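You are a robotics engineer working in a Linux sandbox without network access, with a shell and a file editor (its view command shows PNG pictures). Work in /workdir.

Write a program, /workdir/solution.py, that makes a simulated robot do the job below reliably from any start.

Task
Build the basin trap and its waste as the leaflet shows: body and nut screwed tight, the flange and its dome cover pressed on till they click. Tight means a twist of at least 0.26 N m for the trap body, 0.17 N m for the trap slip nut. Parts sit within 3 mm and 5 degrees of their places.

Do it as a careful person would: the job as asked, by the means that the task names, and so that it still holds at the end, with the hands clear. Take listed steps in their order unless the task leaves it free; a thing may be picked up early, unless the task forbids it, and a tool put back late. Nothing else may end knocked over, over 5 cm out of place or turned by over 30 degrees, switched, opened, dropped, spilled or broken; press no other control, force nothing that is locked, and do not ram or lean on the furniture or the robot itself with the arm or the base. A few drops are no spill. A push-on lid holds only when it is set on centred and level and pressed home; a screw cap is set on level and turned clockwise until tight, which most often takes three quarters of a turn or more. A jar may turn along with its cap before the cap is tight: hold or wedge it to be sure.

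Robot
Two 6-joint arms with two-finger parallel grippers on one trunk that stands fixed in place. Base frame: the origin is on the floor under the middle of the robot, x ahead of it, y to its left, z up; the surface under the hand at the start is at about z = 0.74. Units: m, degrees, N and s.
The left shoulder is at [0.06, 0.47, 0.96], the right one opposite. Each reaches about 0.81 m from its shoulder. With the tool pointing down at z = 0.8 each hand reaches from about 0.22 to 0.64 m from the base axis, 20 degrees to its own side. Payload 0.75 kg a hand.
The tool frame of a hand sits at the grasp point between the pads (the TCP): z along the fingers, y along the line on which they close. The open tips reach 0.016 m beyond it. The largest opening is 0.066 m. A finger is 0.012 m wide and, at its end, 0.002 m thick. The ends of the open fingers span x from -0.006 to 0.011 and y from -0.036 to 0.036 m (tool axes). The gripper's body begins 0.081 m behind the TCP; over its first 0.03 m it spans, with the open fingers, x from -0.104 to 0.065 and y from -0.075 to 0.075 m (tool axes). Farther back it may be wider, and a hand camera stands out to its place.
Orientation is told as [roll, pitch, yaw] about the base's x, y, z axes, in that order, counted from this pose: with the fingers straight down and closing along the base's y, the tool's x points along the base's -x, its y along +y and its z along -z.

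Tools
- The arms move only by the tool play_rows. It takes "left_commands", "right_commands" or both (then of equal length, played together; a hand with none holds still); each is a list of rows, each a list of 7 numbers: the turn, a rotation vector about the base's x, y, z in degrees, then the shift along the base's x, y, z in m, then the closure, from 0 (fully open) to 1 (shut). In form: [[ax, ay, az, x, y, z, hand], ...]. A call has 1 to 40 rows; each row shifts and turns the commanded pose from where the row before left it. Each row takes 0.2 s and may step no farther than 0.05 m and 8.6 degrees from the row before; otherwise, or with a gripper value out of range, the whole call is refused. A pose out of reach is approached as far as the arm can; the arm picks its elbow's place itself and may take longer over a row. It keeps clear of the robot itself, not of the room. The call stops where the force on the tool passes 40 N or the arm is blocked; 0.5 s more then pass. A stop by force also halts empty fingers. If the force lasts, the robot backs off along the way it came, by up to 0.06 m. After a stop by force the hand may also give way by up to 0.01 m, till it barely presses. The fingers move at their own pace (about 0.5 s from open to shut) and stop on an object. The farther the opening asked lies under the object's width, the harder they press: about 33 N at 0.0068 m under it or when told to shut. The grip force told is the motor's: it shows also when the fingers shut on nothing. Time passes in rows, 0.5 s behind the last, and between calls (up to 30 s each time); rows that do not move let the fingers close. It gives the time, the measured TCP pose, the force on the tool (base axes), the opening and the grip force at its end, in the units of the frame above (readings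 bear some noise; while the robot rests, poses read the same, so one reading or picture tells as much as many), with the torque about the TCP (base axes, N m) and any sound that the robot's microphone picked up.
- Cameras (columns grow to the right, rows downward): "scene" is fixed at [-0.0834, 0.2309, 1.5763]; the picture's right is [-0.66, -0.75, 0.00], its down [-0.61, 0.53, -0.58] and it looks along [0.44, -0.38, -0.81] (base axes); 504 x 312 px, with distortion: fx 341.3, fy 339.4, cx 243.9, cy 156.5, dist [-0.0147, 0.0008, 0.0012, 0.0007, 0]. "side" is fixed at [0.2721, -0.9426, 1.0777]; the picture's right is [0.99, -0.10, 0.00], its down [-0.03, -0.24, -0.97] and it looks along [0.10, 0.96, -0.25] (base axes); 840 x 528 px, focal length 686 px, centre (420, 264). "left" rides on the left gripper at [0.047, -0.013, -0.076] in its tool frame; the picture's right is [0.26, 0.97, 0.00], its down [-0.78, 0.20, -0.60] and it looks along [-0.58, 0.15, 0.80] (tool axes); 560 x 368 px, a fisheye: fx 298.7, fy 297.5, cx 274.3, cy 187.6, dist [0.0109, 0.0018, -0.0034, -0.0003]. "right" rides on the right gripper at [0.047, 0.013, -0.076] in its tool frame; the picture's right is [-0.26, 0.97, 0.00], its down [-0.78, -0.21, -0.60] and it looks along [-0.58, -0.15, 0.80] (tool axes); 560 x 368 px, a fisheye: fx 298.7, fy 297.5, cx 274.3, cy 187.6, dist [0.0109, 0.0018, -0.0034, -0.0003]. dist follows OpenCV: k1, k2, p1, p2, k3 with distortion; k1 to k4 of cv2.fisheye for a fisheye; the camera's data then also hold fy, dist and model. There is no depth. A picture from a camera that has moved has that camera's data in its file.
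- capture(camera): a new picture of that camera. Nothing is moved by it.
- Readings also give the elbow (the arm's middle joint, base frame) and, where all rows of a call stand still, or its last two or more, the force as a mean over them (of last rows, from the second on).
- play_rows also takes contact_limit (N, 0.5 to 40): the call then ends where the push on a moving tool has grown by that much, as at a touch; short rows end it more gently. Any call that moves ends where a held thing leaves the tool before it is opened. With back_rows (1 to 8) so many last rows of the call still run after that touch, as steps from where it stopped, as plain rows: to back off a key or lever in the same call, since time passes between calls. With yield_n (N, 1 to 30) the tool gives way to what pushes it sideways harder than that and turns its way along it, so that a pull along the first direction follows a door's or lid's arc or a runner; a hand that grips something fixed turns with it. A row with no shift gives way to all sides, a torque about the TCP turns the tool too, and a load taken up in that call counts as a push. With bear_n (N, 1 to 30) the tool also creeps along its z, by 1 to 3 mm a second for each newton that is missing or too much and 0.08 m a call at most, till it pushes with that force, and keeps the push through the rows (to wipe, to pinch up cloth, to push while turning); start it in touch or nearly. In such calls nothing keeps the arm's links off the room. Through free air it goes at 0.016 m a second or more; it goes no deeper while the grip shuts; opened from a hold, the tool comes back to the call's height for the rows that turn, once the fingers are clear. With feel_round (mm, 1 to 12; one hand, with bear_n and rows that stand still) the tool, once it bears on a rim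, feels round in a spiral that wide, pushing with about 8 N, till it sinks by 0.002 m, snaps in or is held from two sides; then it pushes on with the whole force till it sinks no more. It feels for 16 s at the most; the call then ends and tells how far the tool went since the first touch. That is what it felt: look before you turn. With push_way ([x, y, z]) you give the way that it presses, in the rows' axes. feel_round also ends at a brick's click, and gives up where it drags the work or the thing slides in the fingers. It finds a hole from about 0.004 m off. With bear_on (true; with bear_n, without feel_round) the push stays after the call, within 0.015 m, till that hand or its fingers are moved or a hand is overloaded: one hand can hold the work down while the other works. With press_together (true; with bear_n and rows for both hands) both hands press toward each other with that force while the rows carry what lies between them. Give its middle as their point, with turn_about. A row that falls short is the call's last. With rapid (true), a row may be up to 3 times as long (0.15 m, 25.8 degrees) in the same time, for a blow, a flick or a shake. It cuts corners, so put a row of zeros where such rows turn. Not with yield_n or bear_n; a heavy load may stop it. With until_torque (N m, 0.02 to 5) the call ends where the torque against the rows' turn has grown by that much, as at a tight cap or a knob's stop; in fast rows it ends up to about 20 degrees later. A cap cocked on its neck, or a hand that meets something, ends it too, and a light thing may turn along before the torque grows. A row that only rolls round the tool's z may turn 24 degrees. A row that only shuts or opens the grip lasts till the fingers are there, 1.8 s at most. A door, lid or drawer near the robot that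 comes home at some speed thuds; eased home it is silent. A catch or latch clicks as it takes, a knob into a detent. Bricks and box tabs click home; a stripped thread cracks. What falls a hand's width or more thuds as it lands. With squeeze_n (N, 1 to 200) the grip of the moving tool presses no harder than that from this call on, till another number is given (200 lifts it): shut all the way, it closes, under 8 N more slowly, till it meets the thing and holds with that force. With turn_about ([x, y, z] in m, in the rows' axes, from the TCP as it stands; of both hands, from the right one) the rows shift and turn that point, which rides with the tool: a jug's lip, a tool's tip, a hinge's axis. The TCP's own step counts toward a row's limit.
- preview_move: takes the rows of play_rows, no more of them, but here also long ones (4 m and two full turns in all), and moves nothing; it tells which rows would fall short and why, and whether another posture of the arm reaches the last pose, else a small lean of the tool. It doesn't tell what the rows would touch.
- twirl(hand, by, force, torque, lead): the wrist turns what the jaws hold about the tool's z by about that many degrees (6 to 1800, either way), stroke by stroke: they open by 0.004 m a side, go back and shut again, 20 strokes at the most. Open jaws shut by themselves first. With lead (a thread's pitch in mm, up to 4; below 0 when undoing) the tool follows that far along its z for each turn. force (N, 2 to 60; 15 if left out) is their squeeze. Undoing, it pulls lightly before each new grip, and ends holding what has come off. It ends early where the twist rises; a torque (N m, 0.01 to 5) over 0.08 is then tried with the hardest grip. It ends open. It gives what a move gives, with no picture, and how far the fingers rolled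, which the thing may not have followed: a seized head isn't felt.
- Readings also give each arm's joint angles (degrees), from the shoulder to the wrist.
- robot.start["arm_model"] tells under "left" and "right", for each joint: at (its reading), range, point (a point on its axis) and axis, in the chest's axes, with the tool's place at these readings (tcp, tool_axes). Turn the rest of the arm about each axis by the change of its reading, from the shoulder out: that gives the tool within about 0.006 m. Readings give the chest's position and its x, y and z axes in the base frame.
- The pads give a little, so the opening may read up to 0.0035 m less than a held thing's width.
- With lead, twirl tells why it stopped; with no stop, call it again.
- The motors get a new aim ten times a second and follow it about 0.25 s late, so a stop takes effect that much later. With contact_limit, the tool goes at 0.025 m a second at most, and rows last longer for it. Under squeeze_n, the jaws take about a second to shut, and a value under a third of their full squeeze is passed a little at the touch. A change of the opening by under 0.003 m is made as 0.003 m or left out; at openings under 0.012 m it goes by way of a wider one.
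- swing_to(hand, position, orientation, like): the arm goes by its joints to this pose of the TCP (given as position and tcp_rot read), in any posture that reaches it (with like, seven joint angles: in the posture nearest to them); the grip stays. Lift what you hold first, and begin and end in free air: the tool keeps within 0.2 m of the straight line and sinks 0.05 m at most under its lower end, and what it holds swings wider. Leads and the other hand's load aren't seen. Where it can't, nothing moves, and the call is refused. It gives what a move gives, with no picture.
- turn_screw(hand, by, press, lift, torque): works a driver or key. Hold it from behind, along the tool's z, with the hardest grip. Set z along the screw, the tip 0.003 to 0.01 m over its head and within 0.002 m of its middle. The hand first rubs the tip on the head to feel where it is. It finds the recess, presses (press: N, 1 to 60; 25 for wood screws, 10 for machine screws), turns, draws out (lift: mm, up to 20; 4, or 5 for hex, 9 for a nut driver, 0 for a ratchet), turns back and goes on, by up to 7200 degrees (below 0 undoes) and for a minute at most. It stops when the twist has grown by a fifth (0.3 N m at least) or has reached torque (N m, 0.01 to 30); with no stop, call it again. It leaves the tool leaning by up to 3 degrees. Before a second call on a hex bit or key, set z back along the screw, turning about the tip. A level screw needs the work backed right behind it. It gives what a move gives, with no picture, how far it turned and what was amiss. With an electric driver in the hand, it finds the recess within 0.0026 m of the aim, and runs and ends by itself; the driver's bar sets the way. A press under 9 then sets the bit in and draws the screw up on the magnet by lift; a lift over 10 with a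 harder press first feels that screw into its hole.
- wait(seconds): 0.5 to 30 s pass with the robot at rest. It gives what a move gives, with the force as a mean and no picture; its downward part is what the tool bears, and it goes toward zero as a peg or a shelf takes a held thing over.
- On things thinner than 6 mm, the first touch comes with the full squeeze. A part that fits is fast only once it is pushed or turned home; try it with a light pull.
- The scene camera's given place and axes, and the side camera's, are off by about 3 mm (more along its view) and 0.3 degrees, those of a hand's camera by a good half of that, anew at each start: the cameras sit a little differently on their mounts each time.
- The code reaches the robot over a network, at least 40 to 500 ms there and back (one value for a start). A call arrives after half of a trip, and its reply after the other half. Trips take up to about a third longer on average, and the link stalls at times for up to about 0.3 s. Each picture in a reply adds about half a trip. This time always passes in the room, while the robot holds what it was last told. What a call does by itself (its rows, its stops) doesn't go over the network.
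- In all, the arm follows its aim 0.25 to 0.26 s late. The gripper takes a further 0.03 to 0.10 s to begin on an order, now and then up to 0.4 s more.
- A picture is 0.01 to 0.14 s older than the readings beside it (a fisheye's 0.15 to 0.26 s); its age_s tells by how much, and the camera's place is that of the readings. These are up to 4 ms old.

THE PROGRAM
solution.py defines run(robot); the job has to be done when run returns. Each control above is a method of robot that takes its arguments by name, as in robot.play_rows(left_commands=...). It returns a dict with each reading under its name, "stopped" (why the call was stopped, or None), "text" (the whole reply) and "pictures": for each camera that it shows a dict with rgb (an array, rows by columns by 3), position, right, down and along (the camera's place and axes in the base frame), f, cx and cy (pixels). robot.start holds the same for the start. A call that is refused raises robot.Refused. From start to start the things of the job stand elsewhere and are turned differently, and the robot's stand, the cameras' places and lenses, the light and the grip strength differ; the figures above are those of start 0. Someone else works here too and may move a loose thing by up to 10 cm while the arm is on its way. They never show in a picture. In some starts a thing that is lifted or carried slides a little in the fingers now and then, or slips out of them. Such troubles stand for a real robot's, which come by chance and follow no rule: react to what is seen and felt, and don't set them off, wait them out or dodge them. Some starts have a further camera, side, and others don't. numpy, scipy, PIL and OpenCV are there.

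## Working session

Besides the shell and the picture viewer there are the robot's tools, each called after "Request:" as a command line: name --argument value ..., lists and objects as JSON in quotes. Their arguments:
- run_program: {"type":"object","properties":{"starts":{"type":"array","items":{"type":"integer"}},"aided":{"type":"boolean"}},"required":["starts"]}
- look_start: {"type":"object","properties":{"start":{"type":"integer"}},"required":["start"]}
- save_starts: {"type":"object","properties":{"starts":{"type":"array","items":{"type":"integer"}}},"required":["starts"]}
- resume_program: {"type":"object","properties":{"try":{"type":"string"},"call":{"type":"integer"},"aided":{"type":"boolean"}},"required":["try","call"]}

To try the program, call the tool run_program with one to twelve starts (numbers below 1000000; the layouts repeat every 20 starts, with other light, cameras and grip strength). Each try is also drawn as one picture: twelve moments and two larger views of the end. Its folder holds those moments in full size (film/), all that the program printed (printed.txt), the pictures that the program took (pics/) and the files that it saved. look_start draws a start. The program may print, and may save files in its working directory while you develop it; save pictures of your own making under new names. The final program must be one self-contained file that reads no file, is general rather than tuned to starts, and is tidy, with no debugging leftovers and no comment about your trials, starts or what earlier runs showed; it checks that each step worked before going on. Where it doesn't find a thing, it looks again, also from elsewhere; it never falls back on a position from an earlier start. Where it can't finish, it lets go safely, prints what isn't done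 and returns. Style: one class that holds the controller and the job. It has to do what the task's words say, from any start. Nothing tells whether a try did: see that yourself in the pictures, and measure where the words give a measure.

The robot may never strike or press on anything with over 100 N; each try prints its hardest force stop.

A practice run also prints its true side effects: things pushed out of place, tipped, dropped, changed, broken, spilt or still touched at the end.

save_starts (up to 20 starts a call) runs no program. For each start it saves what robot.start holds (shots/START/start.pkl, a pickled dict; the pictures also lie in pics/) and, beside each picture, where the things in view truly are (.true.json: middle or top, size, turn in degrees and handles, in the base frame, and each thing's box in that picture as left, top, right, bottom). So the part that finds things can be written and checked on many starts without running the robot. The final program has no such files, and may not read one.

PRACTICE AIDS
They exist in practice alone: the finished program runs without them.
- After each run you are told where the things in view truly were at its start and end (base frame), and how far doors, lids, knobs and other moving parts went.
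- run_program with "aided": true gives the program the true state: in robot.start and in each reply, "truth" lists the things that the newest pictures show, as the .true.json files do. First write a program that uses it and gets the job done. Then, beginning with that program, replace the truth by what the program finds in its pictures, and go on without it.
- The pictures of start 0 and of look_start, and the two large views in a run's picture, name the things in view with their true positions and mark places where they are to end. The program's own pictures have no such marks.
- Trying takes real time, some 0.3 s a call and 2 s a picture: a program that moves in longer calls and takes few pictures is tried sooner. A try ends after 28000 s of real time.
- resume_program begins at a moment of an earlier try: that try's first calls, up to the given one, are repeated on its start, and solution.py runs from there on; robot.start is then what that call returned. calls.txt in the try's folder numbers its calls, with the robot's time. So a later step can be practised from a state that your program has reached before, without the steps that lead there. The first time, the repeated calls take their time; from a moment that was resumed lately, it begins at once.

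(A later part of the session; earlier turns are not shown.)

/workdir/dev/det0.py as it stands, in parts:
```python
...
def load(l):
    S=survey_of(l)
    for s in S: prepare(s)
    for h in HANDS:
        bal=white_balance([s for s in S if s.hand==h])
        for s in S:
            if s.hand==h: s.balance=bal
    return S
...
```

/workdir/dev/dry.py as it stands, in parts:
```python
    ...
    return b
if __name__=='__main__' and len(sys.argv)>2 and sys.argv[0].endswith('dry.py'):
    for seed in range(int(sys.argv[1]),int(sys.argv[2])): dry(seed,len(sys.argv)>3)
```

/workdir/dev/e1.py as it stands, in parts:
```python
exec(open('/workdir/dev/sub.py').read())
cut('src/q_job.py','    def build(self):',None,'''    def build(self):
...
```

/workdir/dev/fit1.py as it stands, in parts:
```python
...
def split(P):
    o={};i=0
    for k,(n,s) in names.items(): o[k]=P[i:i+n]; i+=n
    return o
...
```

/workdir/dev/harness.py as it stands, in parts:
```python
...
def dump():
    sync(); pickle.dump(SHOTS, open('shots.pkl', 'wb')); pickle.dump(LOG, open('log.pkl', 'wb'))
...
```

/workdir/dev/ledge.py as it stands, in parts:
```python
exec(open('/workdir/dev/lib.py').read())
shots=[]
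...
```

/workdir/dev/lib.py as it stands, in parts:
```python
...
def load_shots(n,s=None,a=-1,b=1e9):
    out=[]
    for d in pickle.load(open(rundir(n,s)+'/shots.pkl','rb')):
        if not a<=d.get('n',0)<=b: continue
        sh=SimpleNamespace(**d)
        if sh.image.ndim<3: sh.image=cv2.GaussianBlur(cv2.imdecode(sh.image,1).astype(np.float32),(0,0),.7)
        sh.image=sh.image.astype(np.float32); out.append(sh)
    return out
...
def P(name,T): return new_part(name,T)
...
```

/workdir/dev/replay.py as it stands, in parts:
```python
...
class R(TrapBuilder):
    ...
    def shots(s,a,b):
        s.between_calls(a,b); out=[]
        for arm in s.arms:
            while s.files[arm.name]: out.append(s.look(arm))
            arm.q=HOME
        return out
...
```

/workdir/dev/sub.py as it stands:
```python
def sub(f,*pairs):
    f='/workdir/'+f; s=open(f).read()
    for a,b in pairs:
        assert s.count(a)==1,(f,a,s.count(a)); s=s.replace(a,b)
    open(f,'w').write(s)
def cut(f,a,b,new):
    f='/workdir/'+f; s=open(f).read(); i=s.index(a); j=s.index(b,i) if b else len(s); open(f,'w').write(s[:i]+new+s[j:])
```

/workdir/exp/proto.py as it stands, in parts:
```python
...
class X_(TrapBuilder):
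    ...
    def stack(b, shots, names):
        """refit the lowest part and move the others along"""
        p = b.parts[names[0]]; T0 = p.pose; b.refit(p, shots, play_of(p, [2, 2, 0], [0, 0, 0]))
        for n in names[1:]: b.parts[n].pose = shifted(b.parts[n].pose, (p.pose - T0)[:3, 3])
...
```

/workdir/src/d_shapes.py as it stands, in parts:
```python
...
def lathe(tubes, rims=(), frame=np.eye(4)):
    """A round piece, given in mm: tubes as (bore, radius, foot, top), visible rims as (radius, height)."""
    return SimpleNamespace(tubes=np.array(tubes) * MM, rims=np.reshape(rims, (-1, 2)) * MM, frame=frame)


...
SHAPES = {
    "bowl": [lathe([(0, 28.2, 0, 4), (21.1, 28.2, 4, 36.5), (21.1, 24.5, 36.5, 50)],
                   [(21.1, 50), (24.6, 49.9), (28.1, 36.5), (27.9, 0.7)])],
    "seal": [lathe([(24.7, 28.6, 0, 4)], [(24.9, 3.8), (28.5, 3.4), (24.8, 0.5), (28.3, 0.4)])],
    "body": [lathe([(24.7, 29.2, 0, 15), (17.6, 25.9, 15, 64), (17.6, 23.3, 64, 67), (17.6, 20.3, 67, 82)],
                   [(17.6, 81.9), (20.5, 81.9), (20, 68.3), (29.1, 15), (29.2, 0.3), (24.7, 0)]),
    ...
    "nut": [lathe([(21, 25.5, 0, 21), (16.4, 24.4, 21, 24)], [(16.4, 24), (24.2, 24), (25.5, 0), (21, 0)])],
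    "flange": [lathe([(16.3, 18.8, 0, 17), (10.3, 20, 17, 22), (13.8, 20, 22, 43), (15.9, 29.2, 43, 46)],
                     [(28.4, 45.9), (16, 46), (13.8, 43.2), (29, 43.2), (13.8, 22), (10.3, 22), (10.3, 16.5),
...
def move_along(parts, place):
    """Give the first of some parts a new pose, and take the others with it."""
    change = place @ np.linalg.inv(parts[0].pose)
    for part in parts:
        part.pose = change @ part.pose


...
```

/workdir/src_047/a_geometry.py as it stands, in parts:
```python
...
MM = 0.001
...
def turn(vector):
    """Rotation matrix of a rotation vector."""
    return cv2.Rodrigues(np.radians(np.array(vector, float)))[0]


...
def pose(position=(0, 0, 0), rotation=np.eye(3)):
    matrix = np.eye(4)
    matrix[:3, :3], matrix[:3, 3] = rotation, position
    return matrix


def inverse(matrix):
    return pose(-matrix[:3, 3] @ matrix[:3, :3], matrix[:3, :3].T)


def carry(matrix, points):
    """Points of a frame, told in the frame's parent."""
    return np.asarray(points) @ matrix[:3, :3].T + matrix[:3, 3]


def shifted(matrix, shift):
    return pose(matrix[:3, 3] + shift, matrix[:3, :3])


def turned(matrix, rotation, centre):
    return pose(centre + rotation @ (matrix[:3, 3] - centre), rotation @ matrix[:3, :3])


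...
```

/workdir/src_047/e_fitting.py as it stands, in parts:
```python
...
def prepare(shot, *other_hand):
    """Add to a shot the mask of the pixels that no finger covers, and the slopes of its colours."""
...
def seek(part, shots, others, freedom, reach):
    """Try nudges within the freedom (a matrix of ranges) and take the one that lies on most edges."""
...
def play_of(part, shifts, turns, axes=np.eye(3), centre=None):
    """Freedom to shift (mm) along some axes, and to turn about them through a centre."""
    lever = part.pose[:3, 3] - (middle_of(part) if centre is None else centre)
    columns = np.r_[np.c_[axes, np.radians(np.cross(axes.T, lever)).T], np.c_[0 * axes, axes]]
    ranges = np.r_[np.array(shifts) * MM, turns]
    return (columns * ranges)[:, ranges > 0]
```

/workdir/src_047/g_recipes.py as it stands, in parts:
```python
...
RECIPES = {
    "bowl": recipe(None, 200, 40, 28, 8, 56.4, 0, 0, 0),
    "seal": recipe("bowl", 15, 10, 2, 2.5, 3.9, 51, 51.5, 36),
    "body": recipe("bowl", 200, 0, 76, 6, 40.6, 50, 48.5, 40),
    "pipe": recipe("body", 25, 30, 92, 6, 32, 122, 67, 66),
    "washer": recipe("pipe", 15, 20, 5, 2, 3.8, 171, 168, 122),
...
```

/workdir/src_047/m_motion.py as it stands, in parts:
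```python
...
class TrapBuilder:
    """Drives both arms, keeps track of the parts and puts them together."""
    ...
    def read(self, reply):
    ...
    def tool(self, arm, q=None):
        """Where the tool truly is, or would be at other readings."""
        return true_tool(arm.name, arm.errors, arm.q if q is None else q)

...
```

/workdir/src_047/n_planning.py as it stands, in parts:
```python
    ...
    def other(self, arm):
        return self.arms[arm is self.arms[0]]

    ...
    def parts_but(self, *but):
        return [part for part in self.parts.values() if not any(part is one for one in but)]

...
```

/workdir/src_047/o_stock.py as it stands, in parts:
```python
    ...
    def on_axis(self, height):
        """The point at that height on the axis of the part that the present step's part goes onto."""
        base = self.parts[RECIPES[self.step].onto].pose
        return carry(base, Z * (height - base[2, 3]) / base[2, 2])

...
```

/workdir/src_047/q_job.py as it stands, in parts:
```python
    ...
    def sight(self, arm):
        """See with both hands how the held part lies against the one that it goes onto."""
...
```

```bash
cd /workdir && cat > /tmp/e.py <<'E'
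exec(open('/workdir/dev/sub.py').read())
sub('src/d_shapes.py',('(16.3, 18.8, 0, 17), (10.3, 20, 17, 22), (13.8, 20, 22, 43), (15.9, 29.2, 43, 46)','(16.3, 18.8, 0, 20), (10.3, 17, 16.5, 22), (13.8, 20, 18, 43), (15.9, 29.2, 43, 46)'))
E
python /tmp/e.py; grep -n "def keep" -A22 dev/harness.py; grep -n "def true_camera" -A8 src/*.py; sed -n 75,130p src/d_shapes.py
```

```text
39:def keep(shot, tag='', png=None):
40-    shot.slim = dict(hand=shot.hand, q=shot.q, gap=shot.gap, lens=shot.lens, image=png, tag=tag, truth=dict(TRUTH)); SHOTS.append(shot.slim)
41-    RECENT.append(shot); sync(); del RECENT[:-14]
42-    if len(SHOTS) > 14: del RECENT[:-2]
43-    return shot
44-def sync():
45-    for sh in RECENT: sh.slim.update(tool=sh.tool, camera=sh.camera, balance=getattr(sh, 'balance', None))
46-def dump():
47-    sync(); pickle.dump(SHOTS, open('shots.pkl', 'wb')); pickle.dump(LOG, open('log.pkl', 'wb'))
48-def checkpoint(b, name):
49-    pickle.dump((b.robot.n, {k: v for k, v in vars(b).items() if k not in ('robot', 'reply')}, dict(TRUTH)), open('ck_%s.pkl' % name, 'wb'))
50-    print('checkpoint', name, 'call', b.robot.n)
51-def builder(robot, cls=None):
52-    cls = cls or TrapBuilder
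53-    if CHECKPOINT is None: return cls(Spy(robot))
54-    n, state, truth = pickle.loads(zlib.decompress(base64.b85decode(CHECKPOINT)))
55-    TRUTH.update(truth); b = cls.__new__(cls); vars(b).update(offered=None, lifter=None); vars(b).update(state); vars(b).setdefault('known', dict(b.parts)); b.robot = Spy(robot, n); [vars(p).update(how=RECIPES.get(p.name)) for p in b.parts.values()]; [vars(a).setdefault('rows', 0) for a in b.arms]
56-    if 'left_position' in robot.start: b.read(robot.start)
57-    return b
58-def run(robot):
59-    t = time.process_time()
60-    try: experiment(robot)
61-    except (Exception, KeyboardInterrupt): print(traceback.format_exc()[-1500:]); print(' ' * 1900); print(traceback.format_exc()[-100:])
src/c_calibration.py:23:def true_camera(arm, errors, q):
src/c_calibration.py-24-    return true_tool(arm.name, errors, q) @ nudged(arm.mount, errors[11:17])
src/c_calibration.py-25-
src/c_calibration.py-26-
src/c_calibration.py-27-def beyond_board(points):
src/c_calibration.py-28-    """Signed distance of points from the board's teal area, seen from above."""
src/c_calibration.py-29-    out = np.abs(points[..., :2]) - BOARD_HALF + BOARD_CORNER
src/c_calibration.py-30-    return np.linalg.norm(np.maximum(out, 0), axis=-1) + np.minimum(out.max(-1), 0) - BOARD_CORNER
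src/c_calibration.py-31-
        bore, radius, foot, top = piece.tubes.T[..., None]
        ends = np.clip(np.sort([(foot + skin / 2 - start[:, 2]) / way[:, 2],
                                (top - skin / 2 - start[:, 2]) / way[:, 2]], 0), 0, 1)
        nearest = np.clip(-np.sum(start[:, :2] * way[:, :2], 1) / np.sum(way[:, :2]**2, 1), *ends)
        off = np.linalg.norm(start[:, :2] + np.array([*ends, nearest])[..., None] * way[:, :2], axis=-1)
        result |= ((ends[1] > ends[0]) & (off[2] < radius - skin) & (off.max(0) > bore + skin)).any(0)
    return result


def distance_to(points, parts):
    """Signed distance of points from the nearest of some parts, their bores counted as filled."""
    result = np.full(len(points), 1.0)
    for piece, frame in pieces(parts):
        local = carry(inverse(frame), points)
        _, radius, foot, top = piece.tubes.T[..., None]
        out = np.hypot(local[:, 0], local[:, 1]) - radius
        over = np.maximum(foot - local[:, 2], local[:, 2] - top)
        apart = np.hypot(np.maximum(out, 0), np.maximum(over, 0)) + np.minimum(np.maximum(out, over), 0)
        result = np.minimum(result, apart.min(0))
    return result


def solid(points, part):
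    """Which points, told in a part's own frame, lie in its walls."""
    result = np.zeros(len(points), bool)
    for piece in part.pieces:
        x, y, z = carry(inverse(piece.frame), points).T
        bore, radius, foot, top = piece.tubes.T[..., None]
        result |= ((np.hypot(x, y) > bore) & (np.hypot(x, y) < radius) & (z > foot) & (z < top)).any(0)
    return result


def new_part(name, place=np.eye(4), shape=None):
    """A part's record: its pose, its round pieces, points all over its outside and how it is handled."""
    shape = shape or SHAPES[name]
    skin = [carry(piece.frame, circle(16) * radius + Z * height)
            for piece in shape for _, radius, foot, top in piece.tubes
            for height in np.linspace(foot, top, int((top - foot) / 0.02) + 2)]
    return SimpleNamespace(name=name, pose=place, pieces=shape, skin=np.vstack(skin),
                           height=shape[0].tubes[:, 3].max(), how=RECIPES.get(name))


def joined(parts):
    """Several parts taken as one, in the frame of the first."""
    first = parts[0]
    return new_part(first.name, first.pose, [
        SimpleNamespace(tubes=piece.tubes, rims=piece.rims, frame=inverse(first.pose) @ frame)
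        for piece, frame in pieces(parts)])


def move_along(parts, place):
    """Give the first of some parts a new pose, and take the others with it."""
    change = place @ np.linalg.inv(parts[0].pose)
    for part in parts:
        part.pose = change @ part.pose
```

```bash
cd /workdir && cat > dev/sights.py <<'E'
"""re-run sight() on stored pairs, with disturbed cameras"""
exec(open('/workdir/dev/lib.py').read())
import copy
ORDER=list(RECIPES)
def pairs(path):
    D=pickle.load(open(path+'/shots.pkl','rb')); out=[]
    for a,c in zip(D,D[1:]):
        n=a['tag']
        if n in RECIPES and n!='bowl' and c['n']==a['n']+1 and a['hand']!=c['hand'] and a['gap']<RECIPES[n].width+.003 and n in a.get('drawn',{}):
            if np.linalg.norm((a['drawn'][n]-a['drawn']['bowl'])[:2,3])<.008: out.append((a,c))
    return out
def shot_of(d,other):
    sh=SimpleNamespace(**d); sh.image=cv2.GaussianBlur(cv2.imdecode(sh.image,1).astype(np.float32),(0,0),.7)
    prepare(sh,other['tool'],other['gap']); return sh
def align(shot,part,others,least):
    known=part.pose
    if seek(part,[shot],others,play_of(part,[3.5,3.5,0],[0,0,0],shot.camera[:3,:3]),12)>least: shot.camera=shifted(shot.camera,(known-part.pose)[:3,3])
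    part.pose=known
def run_sight(a,c,A,C,variant,rng):
    n=a['tag']; b=TrapBuilder.__new__(TrapBuilder); b.step=n; b.done=ORDER[:ORDER.index(n)]
    b.parts={k:P(k,T) for k,T in a['drawn'].items()}; b.stack=[b.parts[k] for k in b.done]; part=b.parts[n]
    ref=part.pose[:2,3]-b.on_axis(part.pose[2,3])[:2]; z=part.pose[2,3]
    e=rng.normal(0,1.5*MM,3)*[1,1,.5]; A,C=copy.copy(A),copy.copy(C); C.camera=shifted(C.camera,e)
    move_along(b.stack,shifted(b.stack[0].pose,e*[1,1,0]*rng.uniform(0,1)))
    arm=SimpleNamespace(held=part,gap=a['gap'],hold=inverse(A.tool)@turned(part.pose,turn(A.tool[:3,1]*rng.normal(0,1.5)),carry(A.tool,Z*.01)))
    b.arms=[arm,SimpleNamespace()]; q=[A,C]; b.look=lambda arm:q.pop(0); b.tool=lambda arm:A.tool
    if variant:
        sq=b.square_up
        def square_up(): sq(); align(C,part,b.parts_but(part),variant)
        b.square_up=square_up
    try: b.sight(arm)
    except Setback: return None
    off=part.pose[:2,3]-b.on_axis(part.pose[2,3])[:2]
    return off,ref,z
if __name__=='__main__':
    res=[]
    for path in sorted(glob.glob('/workdir/runs/04[126]_*'))[int(sys.argv[1])::2]:
        try: PP=pairs(path)
        except Exception as e: continue
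        for a,c in PP:
            A,C=shot_of(a,c),shot_of(c,a)
            r=[run_sight(a,c,A,C,v,np.random.default_rng(a['n'])) for v in (0,.08,.13)]
            res.append((path[-11:],a['tag'],a['n'],r))
        pickle.dump(res,open('/tmp/sights%s.pkl'%sys.argv[1],'wb'))
E
export OMP_NUM_THREADS=1; timeout 560 python dev/sights.py 0 & timeout 560 python dev/sights.py 1; wait
cat > dev/sights2.py <<'E'
exec(open('/workdir/dev/lib.py').read())
res=sum((pickle.load(open('/tmp/sights%d.pkl'%k,'rb')) for k in (0,1)),[]); print(len(res))
for n in list(RECIPES)[1:]:
    for inserted in (False,True):
        rows=[r for _,t,_,r in res if t==n and all(r) and (r[0][2]<RECIPES[n].meets-.004)==inserted]
        if not rows: continue
        E=np.array([[np.linalg.norm(off-(0 if inserted else ref))*1e3 for off,ref,z in r] for r in rows])
        print('%-7s %s n=%3d'%(n,'in ' if inserted else 'hov',len(rows)),'median',np.median(E,0),'p90',np.percentile(E,90,axis=0),'>1mm',(E>1).sum(0))
print('setbacks',[sum(r[k] is None for *_,r in res) for k in range(3)])
E
python dev/sights2.py
```

```text
611
seal    hov n= 79 median [0.17 0.13 0.16] p90 [2.67 0.57 0.68] >1mm [9 1 6]
body    hov n= 74 median [0.55 0.61 0.61] p90 [3.35 1.96 1.96] >1mm [31 26 26]
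pipe    hov n= 42 median [1.22 0.84 0.84] p90 [3.48 2.9  2.9 ] >1mm [25 20 20]
pipe    in  n= 21 median [1.68 1.08 1.09] p90 [4.64 4.24 4.44] >1mm [12 12 12]
washer  hov n= 75 median [1.02 0.44 0.49] p90 [2.76 2.33 2.38] >1mm [39 21 28]
washer  in  n=  2 median [1.47 1.32 1.47] p90 [2.  1.6 2. ] >1mm [1 1 1]
ring    hov n= 44 median [0.22 0.27 0.26] p90 [0.98 2.11 1.23] >1mm [5 5 6]
ring    in  n= 22 median [0.64 0.64 0.7 ] p90 [1.38 1.74 1.71] >1mm [5 6 6]
nut     hov n= 56 median [0.63 0.42 0.45] p90 [2.62 2.61 2.61] >1mm [21 16 15]
nut     in  n= 22 median [0.87 1.   1.  ] p90 [2.01 1.91 1.91] >1mm [10 11 11]
flange  hov n= 44 median [2.45 2.37 2.47] p90 [4.39 5.45 5.25] >1mm [36 33 32]
flange  in  n= 20 median [1.7  1.37 1.74] p90 [7.13 3.   7.13] >1mm [19 16 19]
basket  hov n= 38 median [0.86 0.48 0.53] p90 [4.23 1.39 4.11] >1mm [18  7 12]
basket  in  n= 19 median [2.89 2.89 2.89] p90 [5.54 5.54 5.54] >1mm [17 17 17]
dome    hov n= 34 median [1.51 1.42 1.4 ] p90 [3.61 3.17 3.57] >1mm [20 23 20]
dome    in  n= 17 median [1.36 1.3  1.36] p90 [2.5  2.24 2.5 ] >1mm [10  9  9]
setbacks [1, 2, 1]
```

```bash
cd /workdir && cat > dev/sights3.py <<'E'
import sys
A_=sys.argv; sys.argv=sys.argv[:1]
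src=open('/workdir/dev/sights.py').read().split("if __name__")[0].replace('1.5*MM,3)','1.5*MM,3)*SCALE').replace('rng.normal(0,1.5))','rng.normal(0,1.5)*SCALE)')
exec(src)
import os
if not os.path.exists('/tmp/pairs.pkl'):
    PP=[]
    for path in sorted(glob.glob('/workdir/runs/04[126]_*')):
        try: PP+=[(path[-11:],a,c) for a,c in pairs(path)]
        except Exception: pass
    pickle.dump(PP,open('/tmp/pairs.pkl','wb'))
PP=[p for p in pickle.load(open('/tmp/pairs.pkl','rb')) if p[1]['tag']=='flange' and 'start100' not in p[0]]
NEW=SHAPES['flange']; OLD=[lathe([(16.3, 18.8, 0, 18), (13.7, 20, 18, 43), (15.9, 29.2, 43, 46)],[(28.4, 45.9), (16, 46), (13.7, 43.2), (29, 43.2), (13.7, 18), (20.2, 18.3), (18.8, 0),(16.3, 0)])]
SH=[(a,c,shot_of(a,c),shot_of(c,a)) for _,a,c in PP if a['drawn']['flange'][2,3]<.167]
for name,SHAPES['flange'] in (('old',OLD),('new',NEW)):
    for SCALE in (0,.6):
        for v in (0,.06):
            E=np.array([np.linalg.norm(run_sight(a,c,A,C,v,np.random.default_rng(a['n']))[0])*1e3 for a,c,A,C in SH])
            print(name,SCALE,v,'median %.2f'%np.median(E),np.round(E,1),flush=True)
print([ (p[0],round(np.linalg.norm((a['drawn']['flange']-a['drawn']['pipe'])[:2,3])*1e3,1)) for p in PP for a in [p[1]] if a['drawn']['flange'][2,3]<.167])
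E
OMP_NUM_THREADS=1 timeout 570 python dev/sights3.py
```

```text
old 0 0 median 1.95 [0.7 1.7 1.  2.1 0.8 5.5 6.1 5.5 0.9 3.1 2.7 1.4 1.4 1.5 2.  2.5 1.3 3.5 3.5]
old 0 0.06 median 2.16 [0.7 1.1 0.9 1.4 3.  5.9 4.9 5.5 0.7 2.2 2.4 1.6 1.2 0.9 2.9 2.4 1.3 3.6 2.8]
old 0.6 0 median 2.10 [2.5 1.5 1.3 1.9 3.4 1.2 5.2 5.8 1.  4.8 2.7 3.8 0.6 1.8 2.1 2.2 1.2 0.7 3.1]Traceback (most recent call last):
  File "/workdir/dev/sights3.py", line 18, in <module>
    E=np.array([np.linalg.norm(run_sight(a,c,A,C,v,np.random.default_rng(a['n']))[0])*1e3 for a,c,A,C in SH])
                               ~~~~~~~~~~~~~~~~~~~~~~~~~~~~~~~~~~~~~~~~~~~~~~~~~~^^^
TypeError: 'NoneType' object is not subscriptable
```

```bash
cd /workdir && ls && diff -r src src_047; wc -l solution.py src/*.py
```

```text
build.py
dev
exp
pics
runs
shots
solution.py
src
src_036
src_043
src_047
start0
v
diff -r src/d_shapes.py src_047/d_shapes.py
23,25c23,25
<     "flange": [lathe([(16.3, 18.8, 0, 20), (10.3, 17, 16.5, 22), (13.8, 20, 18, 43), (15.9, 29.2, 43, 46)],
<                      [(28.4, 45.9), (16, 46), (13.8, 43.2), (29, 43.2), (13.8, 22), (10.3, 22), (10.3, 16.5),
<                       (20.2, 18.3), (18.8, 0), (16.3, 0)])],
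---
>     "flange": [lathe([(16.3, 18.8, 0, 18), (13.7, 20, 18, 43), (15.9, 29.2, 43, 46)],
>                      [(28.4, 45.9), (16, 46), (13.7, 43.2), (29, 43.2), (13.7, 18), (20.2, 18.3), (18.8, 0),
>                       (16.3, 0)])],
  2054 solution.py
   177 src/a_geometry.py
    73 src/b_pictures.py
    77 src/c_calibration.py
   202 src/d_shapes.py
    99 src/e_fitting.py
   249 src/f_finding.py
    77 src/g_recipes.py
   227 src/m_motion.py
   141 src/n_planning.py
   197 src/o_stock.py
   184 src/p_handling.py
   347 src/q_job.py
     4 src/z_run.py
  4108 total
```

```bash
cd /workdir && cat src/q_job.py src/z_run.py
```

```text
    # -------------------------------------------------------------- the job

    def in_the_way(self, site):
        """The loose parts that lie too near a site; the seal is gone before the stack grows."""
        return [part for part in self.parts_but(*self.stack) if part.name != "bowl" and
                distance_to(site + np.outer([0.005, 0.04], Z), [part]).min() < (0.04 if part.name == "seal" else 0.075)]

    def choose_site(self):
        """The spot of the board where one hand can work upright, the other can help, and little is in the way."""
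        bowl = self.parts["bowl"]
        spots = self.board_spots(0.04)
        if bowl.pose[2, 2] > 0.999 and beyond_board(bowl.pose[:3, 3]) < -0.035:
            spots = np.vstack([spots, bowl.pose[:3, 3] * [1, 1, 0]])
        spots = spots[(distance_to(spots + Z * 0.003, self.fixtures) > 0.04) & (self.off_platform(spots) > 0.05)]
        near, far = np.sort(self.reaches(spots), 0)
        costs = 1500 * np.maximum(near - 0.52, 0) + 1000 * np.maximum(far - 0.56, 0) + 30 * far
        costs += 6 * (np.linalg.norm(spots - bowl.pose[:3, 3], axis=1) > 0.002)
        costs += [7 * len(self.in_the_way(spot)) for spot in spots]
        return spots[costs.argmin()]

    def clear_site(self):
        for _ in range(8):
            if not any(self.restage(part) for part in self.in_the_way(self.site)):
                break
        if self.in_the_way(self.site):
            raise Setback("the site could not be cleared")

    def place_bowl(self, bowl):
        self.site = self.choose_site()
        self.clear_site()
        if np.linalg.norm(bowl.pose[:3, 3] - self.site) > 0.004:
            places = [(0, place) for place in all_round(self.site)]
            self.set_down(self.fetch(bowl, places, 0.02), places)
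        if bowl.pose[2, 2] < 0.999:
            raise Setback("the bowl does not stand level")
        self.stack = [bowl]

    def sight(self, arm):
        """See with both hands how the held part lies against the one that it goes onto."""
        part, base = arm.held, self.parts[RECIPES[self.step].onto]
        shots = [self.look(arm), self.look(self.other(arm))]
        self.check_hold(arm, shots[0])
        self.square_up()
        if self.find_stack(shots) < 0.03:
            raise Setback("the stack is not where it was")
        lean = {"pipe": 2 * ("nut" not in self.done), "basket": 1}.get(base.name, 0)
        freedom = play_of(base, [1, 1, 0.3], [lean, lean, 0], centre=base.pose[:3, 3])
        others = self.parts_but(part, base)
        seek(base, shots, [part, *others], freedom, 12)
        polish([(part, self.hold_freedom(arm, 0.5)), (base, freedom)], shots, others, MM)
        arm.hold = inverse(shots[0].tool) @ part.pose

    def mount(self, part):
        """Fetch a part and lower it into or over the stack; return the arm, which still holds it."""
        how, wound = part.how, part.name == "body"
        hover = max(how.meets, self.stack_top())
        rise = hover + 0.014 - how.freed
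        arm = self.fetch(part, [(0, place) for place in all_round(self.on_axis(how.freed))], rise, wound)
        self.offered = part.name
        self.bring(arm, [(0, place) for place in all_round(self.on_axis(how.freed))], rise, wound)
        self.watch(arm, hover)
        self.sight(arm)
        for miss in [0 * Z, 0 * Z, *circle(6) * 0.6 * MM, *circle(6) * 1.2 * MM]:
            self.settle(arm, self.tool_for(arm, self.on_axis(hover + 0.005)), MM, 2)
            self.sight(arm)
            self.settle(arm, self.tool_for(arm, self.on_axis(how.meets + 0.004) + miss), 1.2 * MM, 3)
            self.dip(arm, carry(arm.hold, Z * (hover - how.meets)), self.on_axis(hover) + miss,
                     min(how.meets - how.freed, 0.004))
            self.lower(arm, self.tool_for(arm, self.on_axis(how.freed) + miss), 9)
            self.sight(arm)
            height = part.pose[2, 3]
            aside = np.linalg.norm(part.pose[:3, 3] - self.on_axis(height))
            leeway = 7 if height < how.meets - 0.004 else 1.2 if part.name == "seal" else 2
            if height < max(how.freed + 0.002, how.meets - 0.006) and aside < leeway * MM:
                return arm
        raise Setback("the %s would not go on" % part.name)

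    def push_home(self, part, across=None):
        """Push a part down the stack with both fingertips, till it clicks or gives no more; return the arm."""
        how, gap = part.how, PUSH_GAP[part.name]
        self.park_both()

        def touching(axes):
            return np.array([PAD_MIDDLE + 0.006 * np.clip(-axes[2, 0] / 0.15, -1, 1) * (gap > 0), 0, TIP])

        def tips_at(height, axes):
            return pose(self.on_axis(height) - axes @ touching(axes), axes)

        top = self.stack_top()
        start = top + 0.005
        tools = [(0.5 * abs(slant) + (0 if across is None else 30 * abs(slanted(around, 0)[:, 1] @ across)),
                  tips_at(start, slanted(around, slant)))
                 for around in range(0, 360, 15) for slant in (-20, -10, 0, 10, 20)]
        push = min(filter(None, (self.easiest(arm, tools, gap, but=self.stack) for arm in self.arms)),
                   key=lambda option: option.cost, default=None)
        if push is None:
            raise Setback("no hand can press on the %s" % part.name)
        arm, axes = push.arm, push.tool[:3, :3]
        self.travel(arm, push.near[1])
        self.find_stack([self.look(arm)])
        self.set_grip(arm, gap)
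        self.settle(arm, tips_at(start, axes), 1.2 * MM, 3)
        self.dip(arm, touching(axes), self.on_axis(top), 0.002)
        most, past = (36, 0.005) if part.name in CLICKING else (30 if part.name == "seal" else 15, 0.5 * MM)
        self.lower(arm, tips_at(how.seat + part.height - past, axes), most, lambda: part.name in self.clicked)
        self.ease(arm)
        self.draw_back(arm, start - carry(self.tool(arm), touching(axes))[2] + 0.02)
        self.set_grip(arm, FULL_GAP)
        return arm

    def seat(self, part, arm):
        """Push a part that is on the stack till it is home, turning the hand from one push to the next."""
        across = None
        for pushes in range(5):
            if part.name in self.clicked:
                return
            leeway = (-np.inf, 0, 1, 1.5, 1.8)[pushes] if part.name in CLICKING else (1.8, 1.8, 4, 4.5, 4.5)[pushes]
            if self.inspect(arm, part) < leeway * MM:
                return
            arm = self.push_home(part, across)
            across = self.tool(arm)[:3, 1]
        raise Setback("the %s would not go home" % part.name)

    def take_hold(self, part):
        """Grip a threaded part from straight above, with the wrist wound back; return the arm."""
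        gap, foot = part.how.width + 0.012, self.stack[0].pose[:3, 3]
        arm = min(self.arms, key=lambda arm: np.linalg.norm(foot - self.shoulder(arm)))
        self.park(self.other(arm))

        def grip_at(axes):
            return pose(self.stack[0].pose[:3, 3] * [1, 1, 0] + Z * part.pose[2, 3], axes) @ grasp(part, 0)

        take = self.easiest(arm, [(0, shifted(grip_at(turn(Z * yaw)), Z * 0.005)) for yaw in range(0, 360, 10)],
                            gap, wound=True)
        if take is None:
            raise Setback("no hand can turn the %s" % part.name)
        self.set_grip(arm, gap)
        self.travel(arm, take.near[0])
        shot = self.look(arm)
        self.find_stack([shot], 2)
        freedom = play_of(part, [0.5, 0.5, 2], [1, 1, 0])
        seek(part, [shot], self.parts_but(part), freedom, 12)
        polish([(part, freedom)], [shot], self.parts_but(part))
        self.settle(arm, grip_at(take.tool[:3, :3] @ FINGERS_DOWN), 0.6 * MM, 4)
        self.close_on(arm, part)
        return arm

    def follow_thread(self, part, turned_by):
        """Note that a part has been screwed on by an angle."""
        foot = self.stack[0].pose[:3, 3]
        part.pose = turned(part.pose, turn(-Z * turned_by), foot)
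        part.pose[2, 3] = max(part.pose[2, 3] - PITCH * turned_by / 360, foot[2] + part.how.seat)

    def stroke(self, arm, part):
        """Turn a gripped part clockwise as far as the wrist goes. While the thread runs freely,
        pressing down keeps the bowl from turning along."""
        axis, start, done = self.stack[0].pose[:3, 3], self.tool(arm), 0
        start = turned(start, turn_onto(start[:3, 2], -Z), carry(start, Z * TIP))
        while wrist_room(arm) > 10:
            step, sunk, path = min(45, wrist_room(arm)), self.tool(arm)[2, 3] - start[2, 3], [arm.q]
            for angle_on in np.linspace(0, step, int(step / 8) + 2)[1:]:
                goal = turned(start, turn(-Z * (done + angle_on)), axis)
                path.append(self.joints(arm, shifted(goal, Z * (sunk - PITCH * angle_on / 360)), path[-1]))
                if path[-1] is None:
                    raise Setback("the hand cannot follow the %s round" % part.name)
            self.steer(arm, path[1:], False, -Z * 18)
            self.follow_thread(part, step)
            done += step

    def lift_stack(self, arm, height):
        """Raise the stack, which a hand grips by a threaded part, to that height over the board."""
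        self.lifter, before = arm, self.tool(arm)
        self.go(arm, shifted(before, Z * (height - self.stack[0].pose[2, 3])), free=False)
        move_along(self.stack, shifted(self.stack[0].pose, (self.tool(arm) - before)[:3, 3]))

    def stand_stack(self):
        """Lower the lifted stack till the board bears it."""
        arm, self.lifter, place = self.lifter, None, self.stack[0].pose
        standing = shifted(self.tool(arm), -Z * place[2, 3])
        move_along(self.stack, pose(carry(standing, Z * 0.01) * [1, 1, 0], place[:3, :3]))
        self.settle(arm, shifted(standing, Z * 0.01), MM, 3)
        self.lower(arm, shifted(standing, -Z * 3 * MM), 9)

    def brace(self, arm):
        """Lift the stack till the other hand has room to hold the bowl from the side, and hold it."""
        helper, bowl = self.other(arm), self.stack[0]

        def grip_at(held):
            return shifted(pose(bowl.pose[:3, 3]) @ held, -Z * 0.009)

        for height in (0.055, 0.08, 0.11):
            self.lift_stack(arm, height)
            take = self.easiest(helper, [(0, grip_at(grasp(bowl, around, slant))) for around in range(0, 360, 10)
                                         for slant in (-90, -80, -70)], FULL_GAP)
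            if take and (height > 0.1 or take.crowding < 8 and self.route(helper, take.near[1])):
                break
        else:
            raise Setback("no hand can hold the bowl")
        held = inverse(grip_at(np.eye(4))) @ take.tool
        self.set_grip(helper, FULL_GAP)
        self.travel(helper, take.near[1])
        if self.find_stack([self.look(helper)], 4) < 0.02:
            raise Setback("the lifted stack is not where it should be")
        self.settle(helper, backed(grip_at(held), 0.025), MM, 2)
        if self.settle(helper, grip_at(held), 0.7 * MM, 4) > 2.5 * MM:
            raise Setback("the fingers would not go round the bowl")
        self.close_on(helper, bowl)

    def twist(self, arm, readings):
        """The twist (N m) with which a hand turns clockwise, as the mean of some readings."""
        twists = [self.reply[arm.name + "_torque"][2]]
        while len(twists) < readings:
            self.play(arm, [arm.aim])
            twists.append(self.reply[arm.name + "_torque"][2])
        return np.mean(twists)

    def wind(self, arm, part):
        """Turn a gripped part by the wrist alone, in steps that shrink as the twist grows, since the
        thread may end hard; tell whether it came tight. The wrist's own friction adds to the readings."""
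        twist, enough = 0, TIGHT[part.name] + 0.15
        while wrist_room(arm) > 3:
            step = np.clip((enough - twist) / 0.15 + 0.4, 0.7, 2)
            self.play(arm, [arm.aim + np.eye(6)[5] * MIRROR[arm.name] * step])
            self.follow_thread(part, step)
            twist = self.twist(arm, 1)
            if twist > enough and self.twist(arm, 4) > enough - 0.02:
                return True
        return False

    def tighten(self, arm, part):
        """Turn a gripped part while the other hand holds the bowl; tell whether it came tight."""
        self.brace(arm)
        tight = self.wind(arm, part)
        self.ease(arm)
        self.let_go(self.other(arm), FULL_GAP, 0.05)
        self.park(self.other(arm))
        self.stand_stack()
        return tight

    def screw(self, part, arm=None):
        """Screw a part down till it is tight, beginning with the arm that holds it, if one does."""
        for grips_made in range(9):
            arm = arm or self.take_hold(part)
            self.park(self.other(arm))
            arm.held, tight = None, False
            if part.pose[2, 3] - part.how.seat > (2 if grips_made < 6 else 4) * MM:
                self.stroke(arm, part)
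            else:
                tight = self.tighten(arm, part)
            self.let_go(arm, part.how.width + 0.012, 0.04 if tight else 0.006)
            if tight:
                shots = [self.look(arm), *self.watch(arm, part.pose[2, 3] + part.height)]
                self.search_stack(shots, 2, 0.008)
                if self.height_over_seat(part, shots) > 3 * MM:
                    raise Setback("the %s is stiff, but not home" % part.name)
                return
            arm = None
        raise Setback("the %s would not come tight" % part.name)

    def build_in(self, name):
        """Do one step of the leaflet, from however far it has got."""
        if name not in self.parts:
            raise Setback("the %s is not to be seen" % name)
        part, arm = self.parts[name], self.arms[1]
        if name == "bowl":
            return self.place_bowl(part)
        self.site = self.stack[0].pose[:3, 3] * [1, 1, 0]
        if part is not self.stack[-1]:
            arm = self.mount(part)
            self.stack.append(part)
            if name == "body":
                return self.screw(part, arm)
            self.let_go(arm, opening_for(part))
            self.set_grip(arm, FULL_GAP)
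        if name in TIGHT:
            self.inspect(arm, part)
            self.screw(part)
        else:
            self.seat(part, arm)
        return None

    def put_back(self, arm):
        """Take a held part back to where it was picked up."""
        self.steer(arm, self.way_up(arm, arm.q, 0.02) or [arm.q])
        self.travel(arm, arm.over_source)
        self.settle(arm, shifted(arm.source, Z * 0.012), MM, 2)
        self.offered = None
        self.lower(arm, arm.source, 3)

    def free_hand(self, arm):
        """Put down what a hand holds, or let it go where it is already on the stack; then draw back."""
        part = arm.held
        if arm is self.lifter:
            self.stand_stack()
        elif part and arm.gap < 0.25 * part.how.width:
            del self.parts[part.name]
        elif part and not (self.stack and distance_to(part.pose[None, :3, 3], self.stack)[0] < -4 * MM):
            self.put_back(arm)
        arm.held = None
        if np.abs(arm.q - HOME).max() > 3:
            self.ease(arm)
            self.set_grip(arm, min(arm.gap + 0.009, FULL_GAP))
            self.draw_back(arm, 0.04)
        self.set_grip(arm, FULL_GAP)
        self.park(arm)

    def free_hands(self):
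        """Empty both hands and send them home, first the one that only looks on."""
        def lateness(arm):
            return bool(arm.held) or arm is self.lifter, -self.clearance(arm, arm.q)

        for arm in sorted(self.arms, key=lateness):
            self.free_hand(arm)

    def work(self):
        """Find the things and do the steps that are left."""
        if self.leaflet is None:
            shots = self.survey()
            self.leaflet = find_leaflet(shots)
            self.take_stock(shots)
        else:
            self.free_hands()
            self.take_stock()
        self.carry_on()

    def carry_on(self):
        for self.step in RECIPES:
            if self.step not in self.done:
                self.build_in(self.step)
                self.done.append(self.step)
                self.square_up()
        self.park_both()

    def build(self):
        """Do the job, starting afresh from a look round after each setback, refused call or failed fit."""
        setbacks = Counter()
        while setbacks[self.step] < 8:
            try:
                return self.work()
            except Exception as setback:
                print("Setback:", setback)
                setbacks[self.step] += 1
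        with suppress(Exception):
            self.free_hands()
        print("Not done:", ", ".join(name for name in RECIPES if name not in self.done))
        return None


def run(robot):
    TrapBuilder(robot).build()
```

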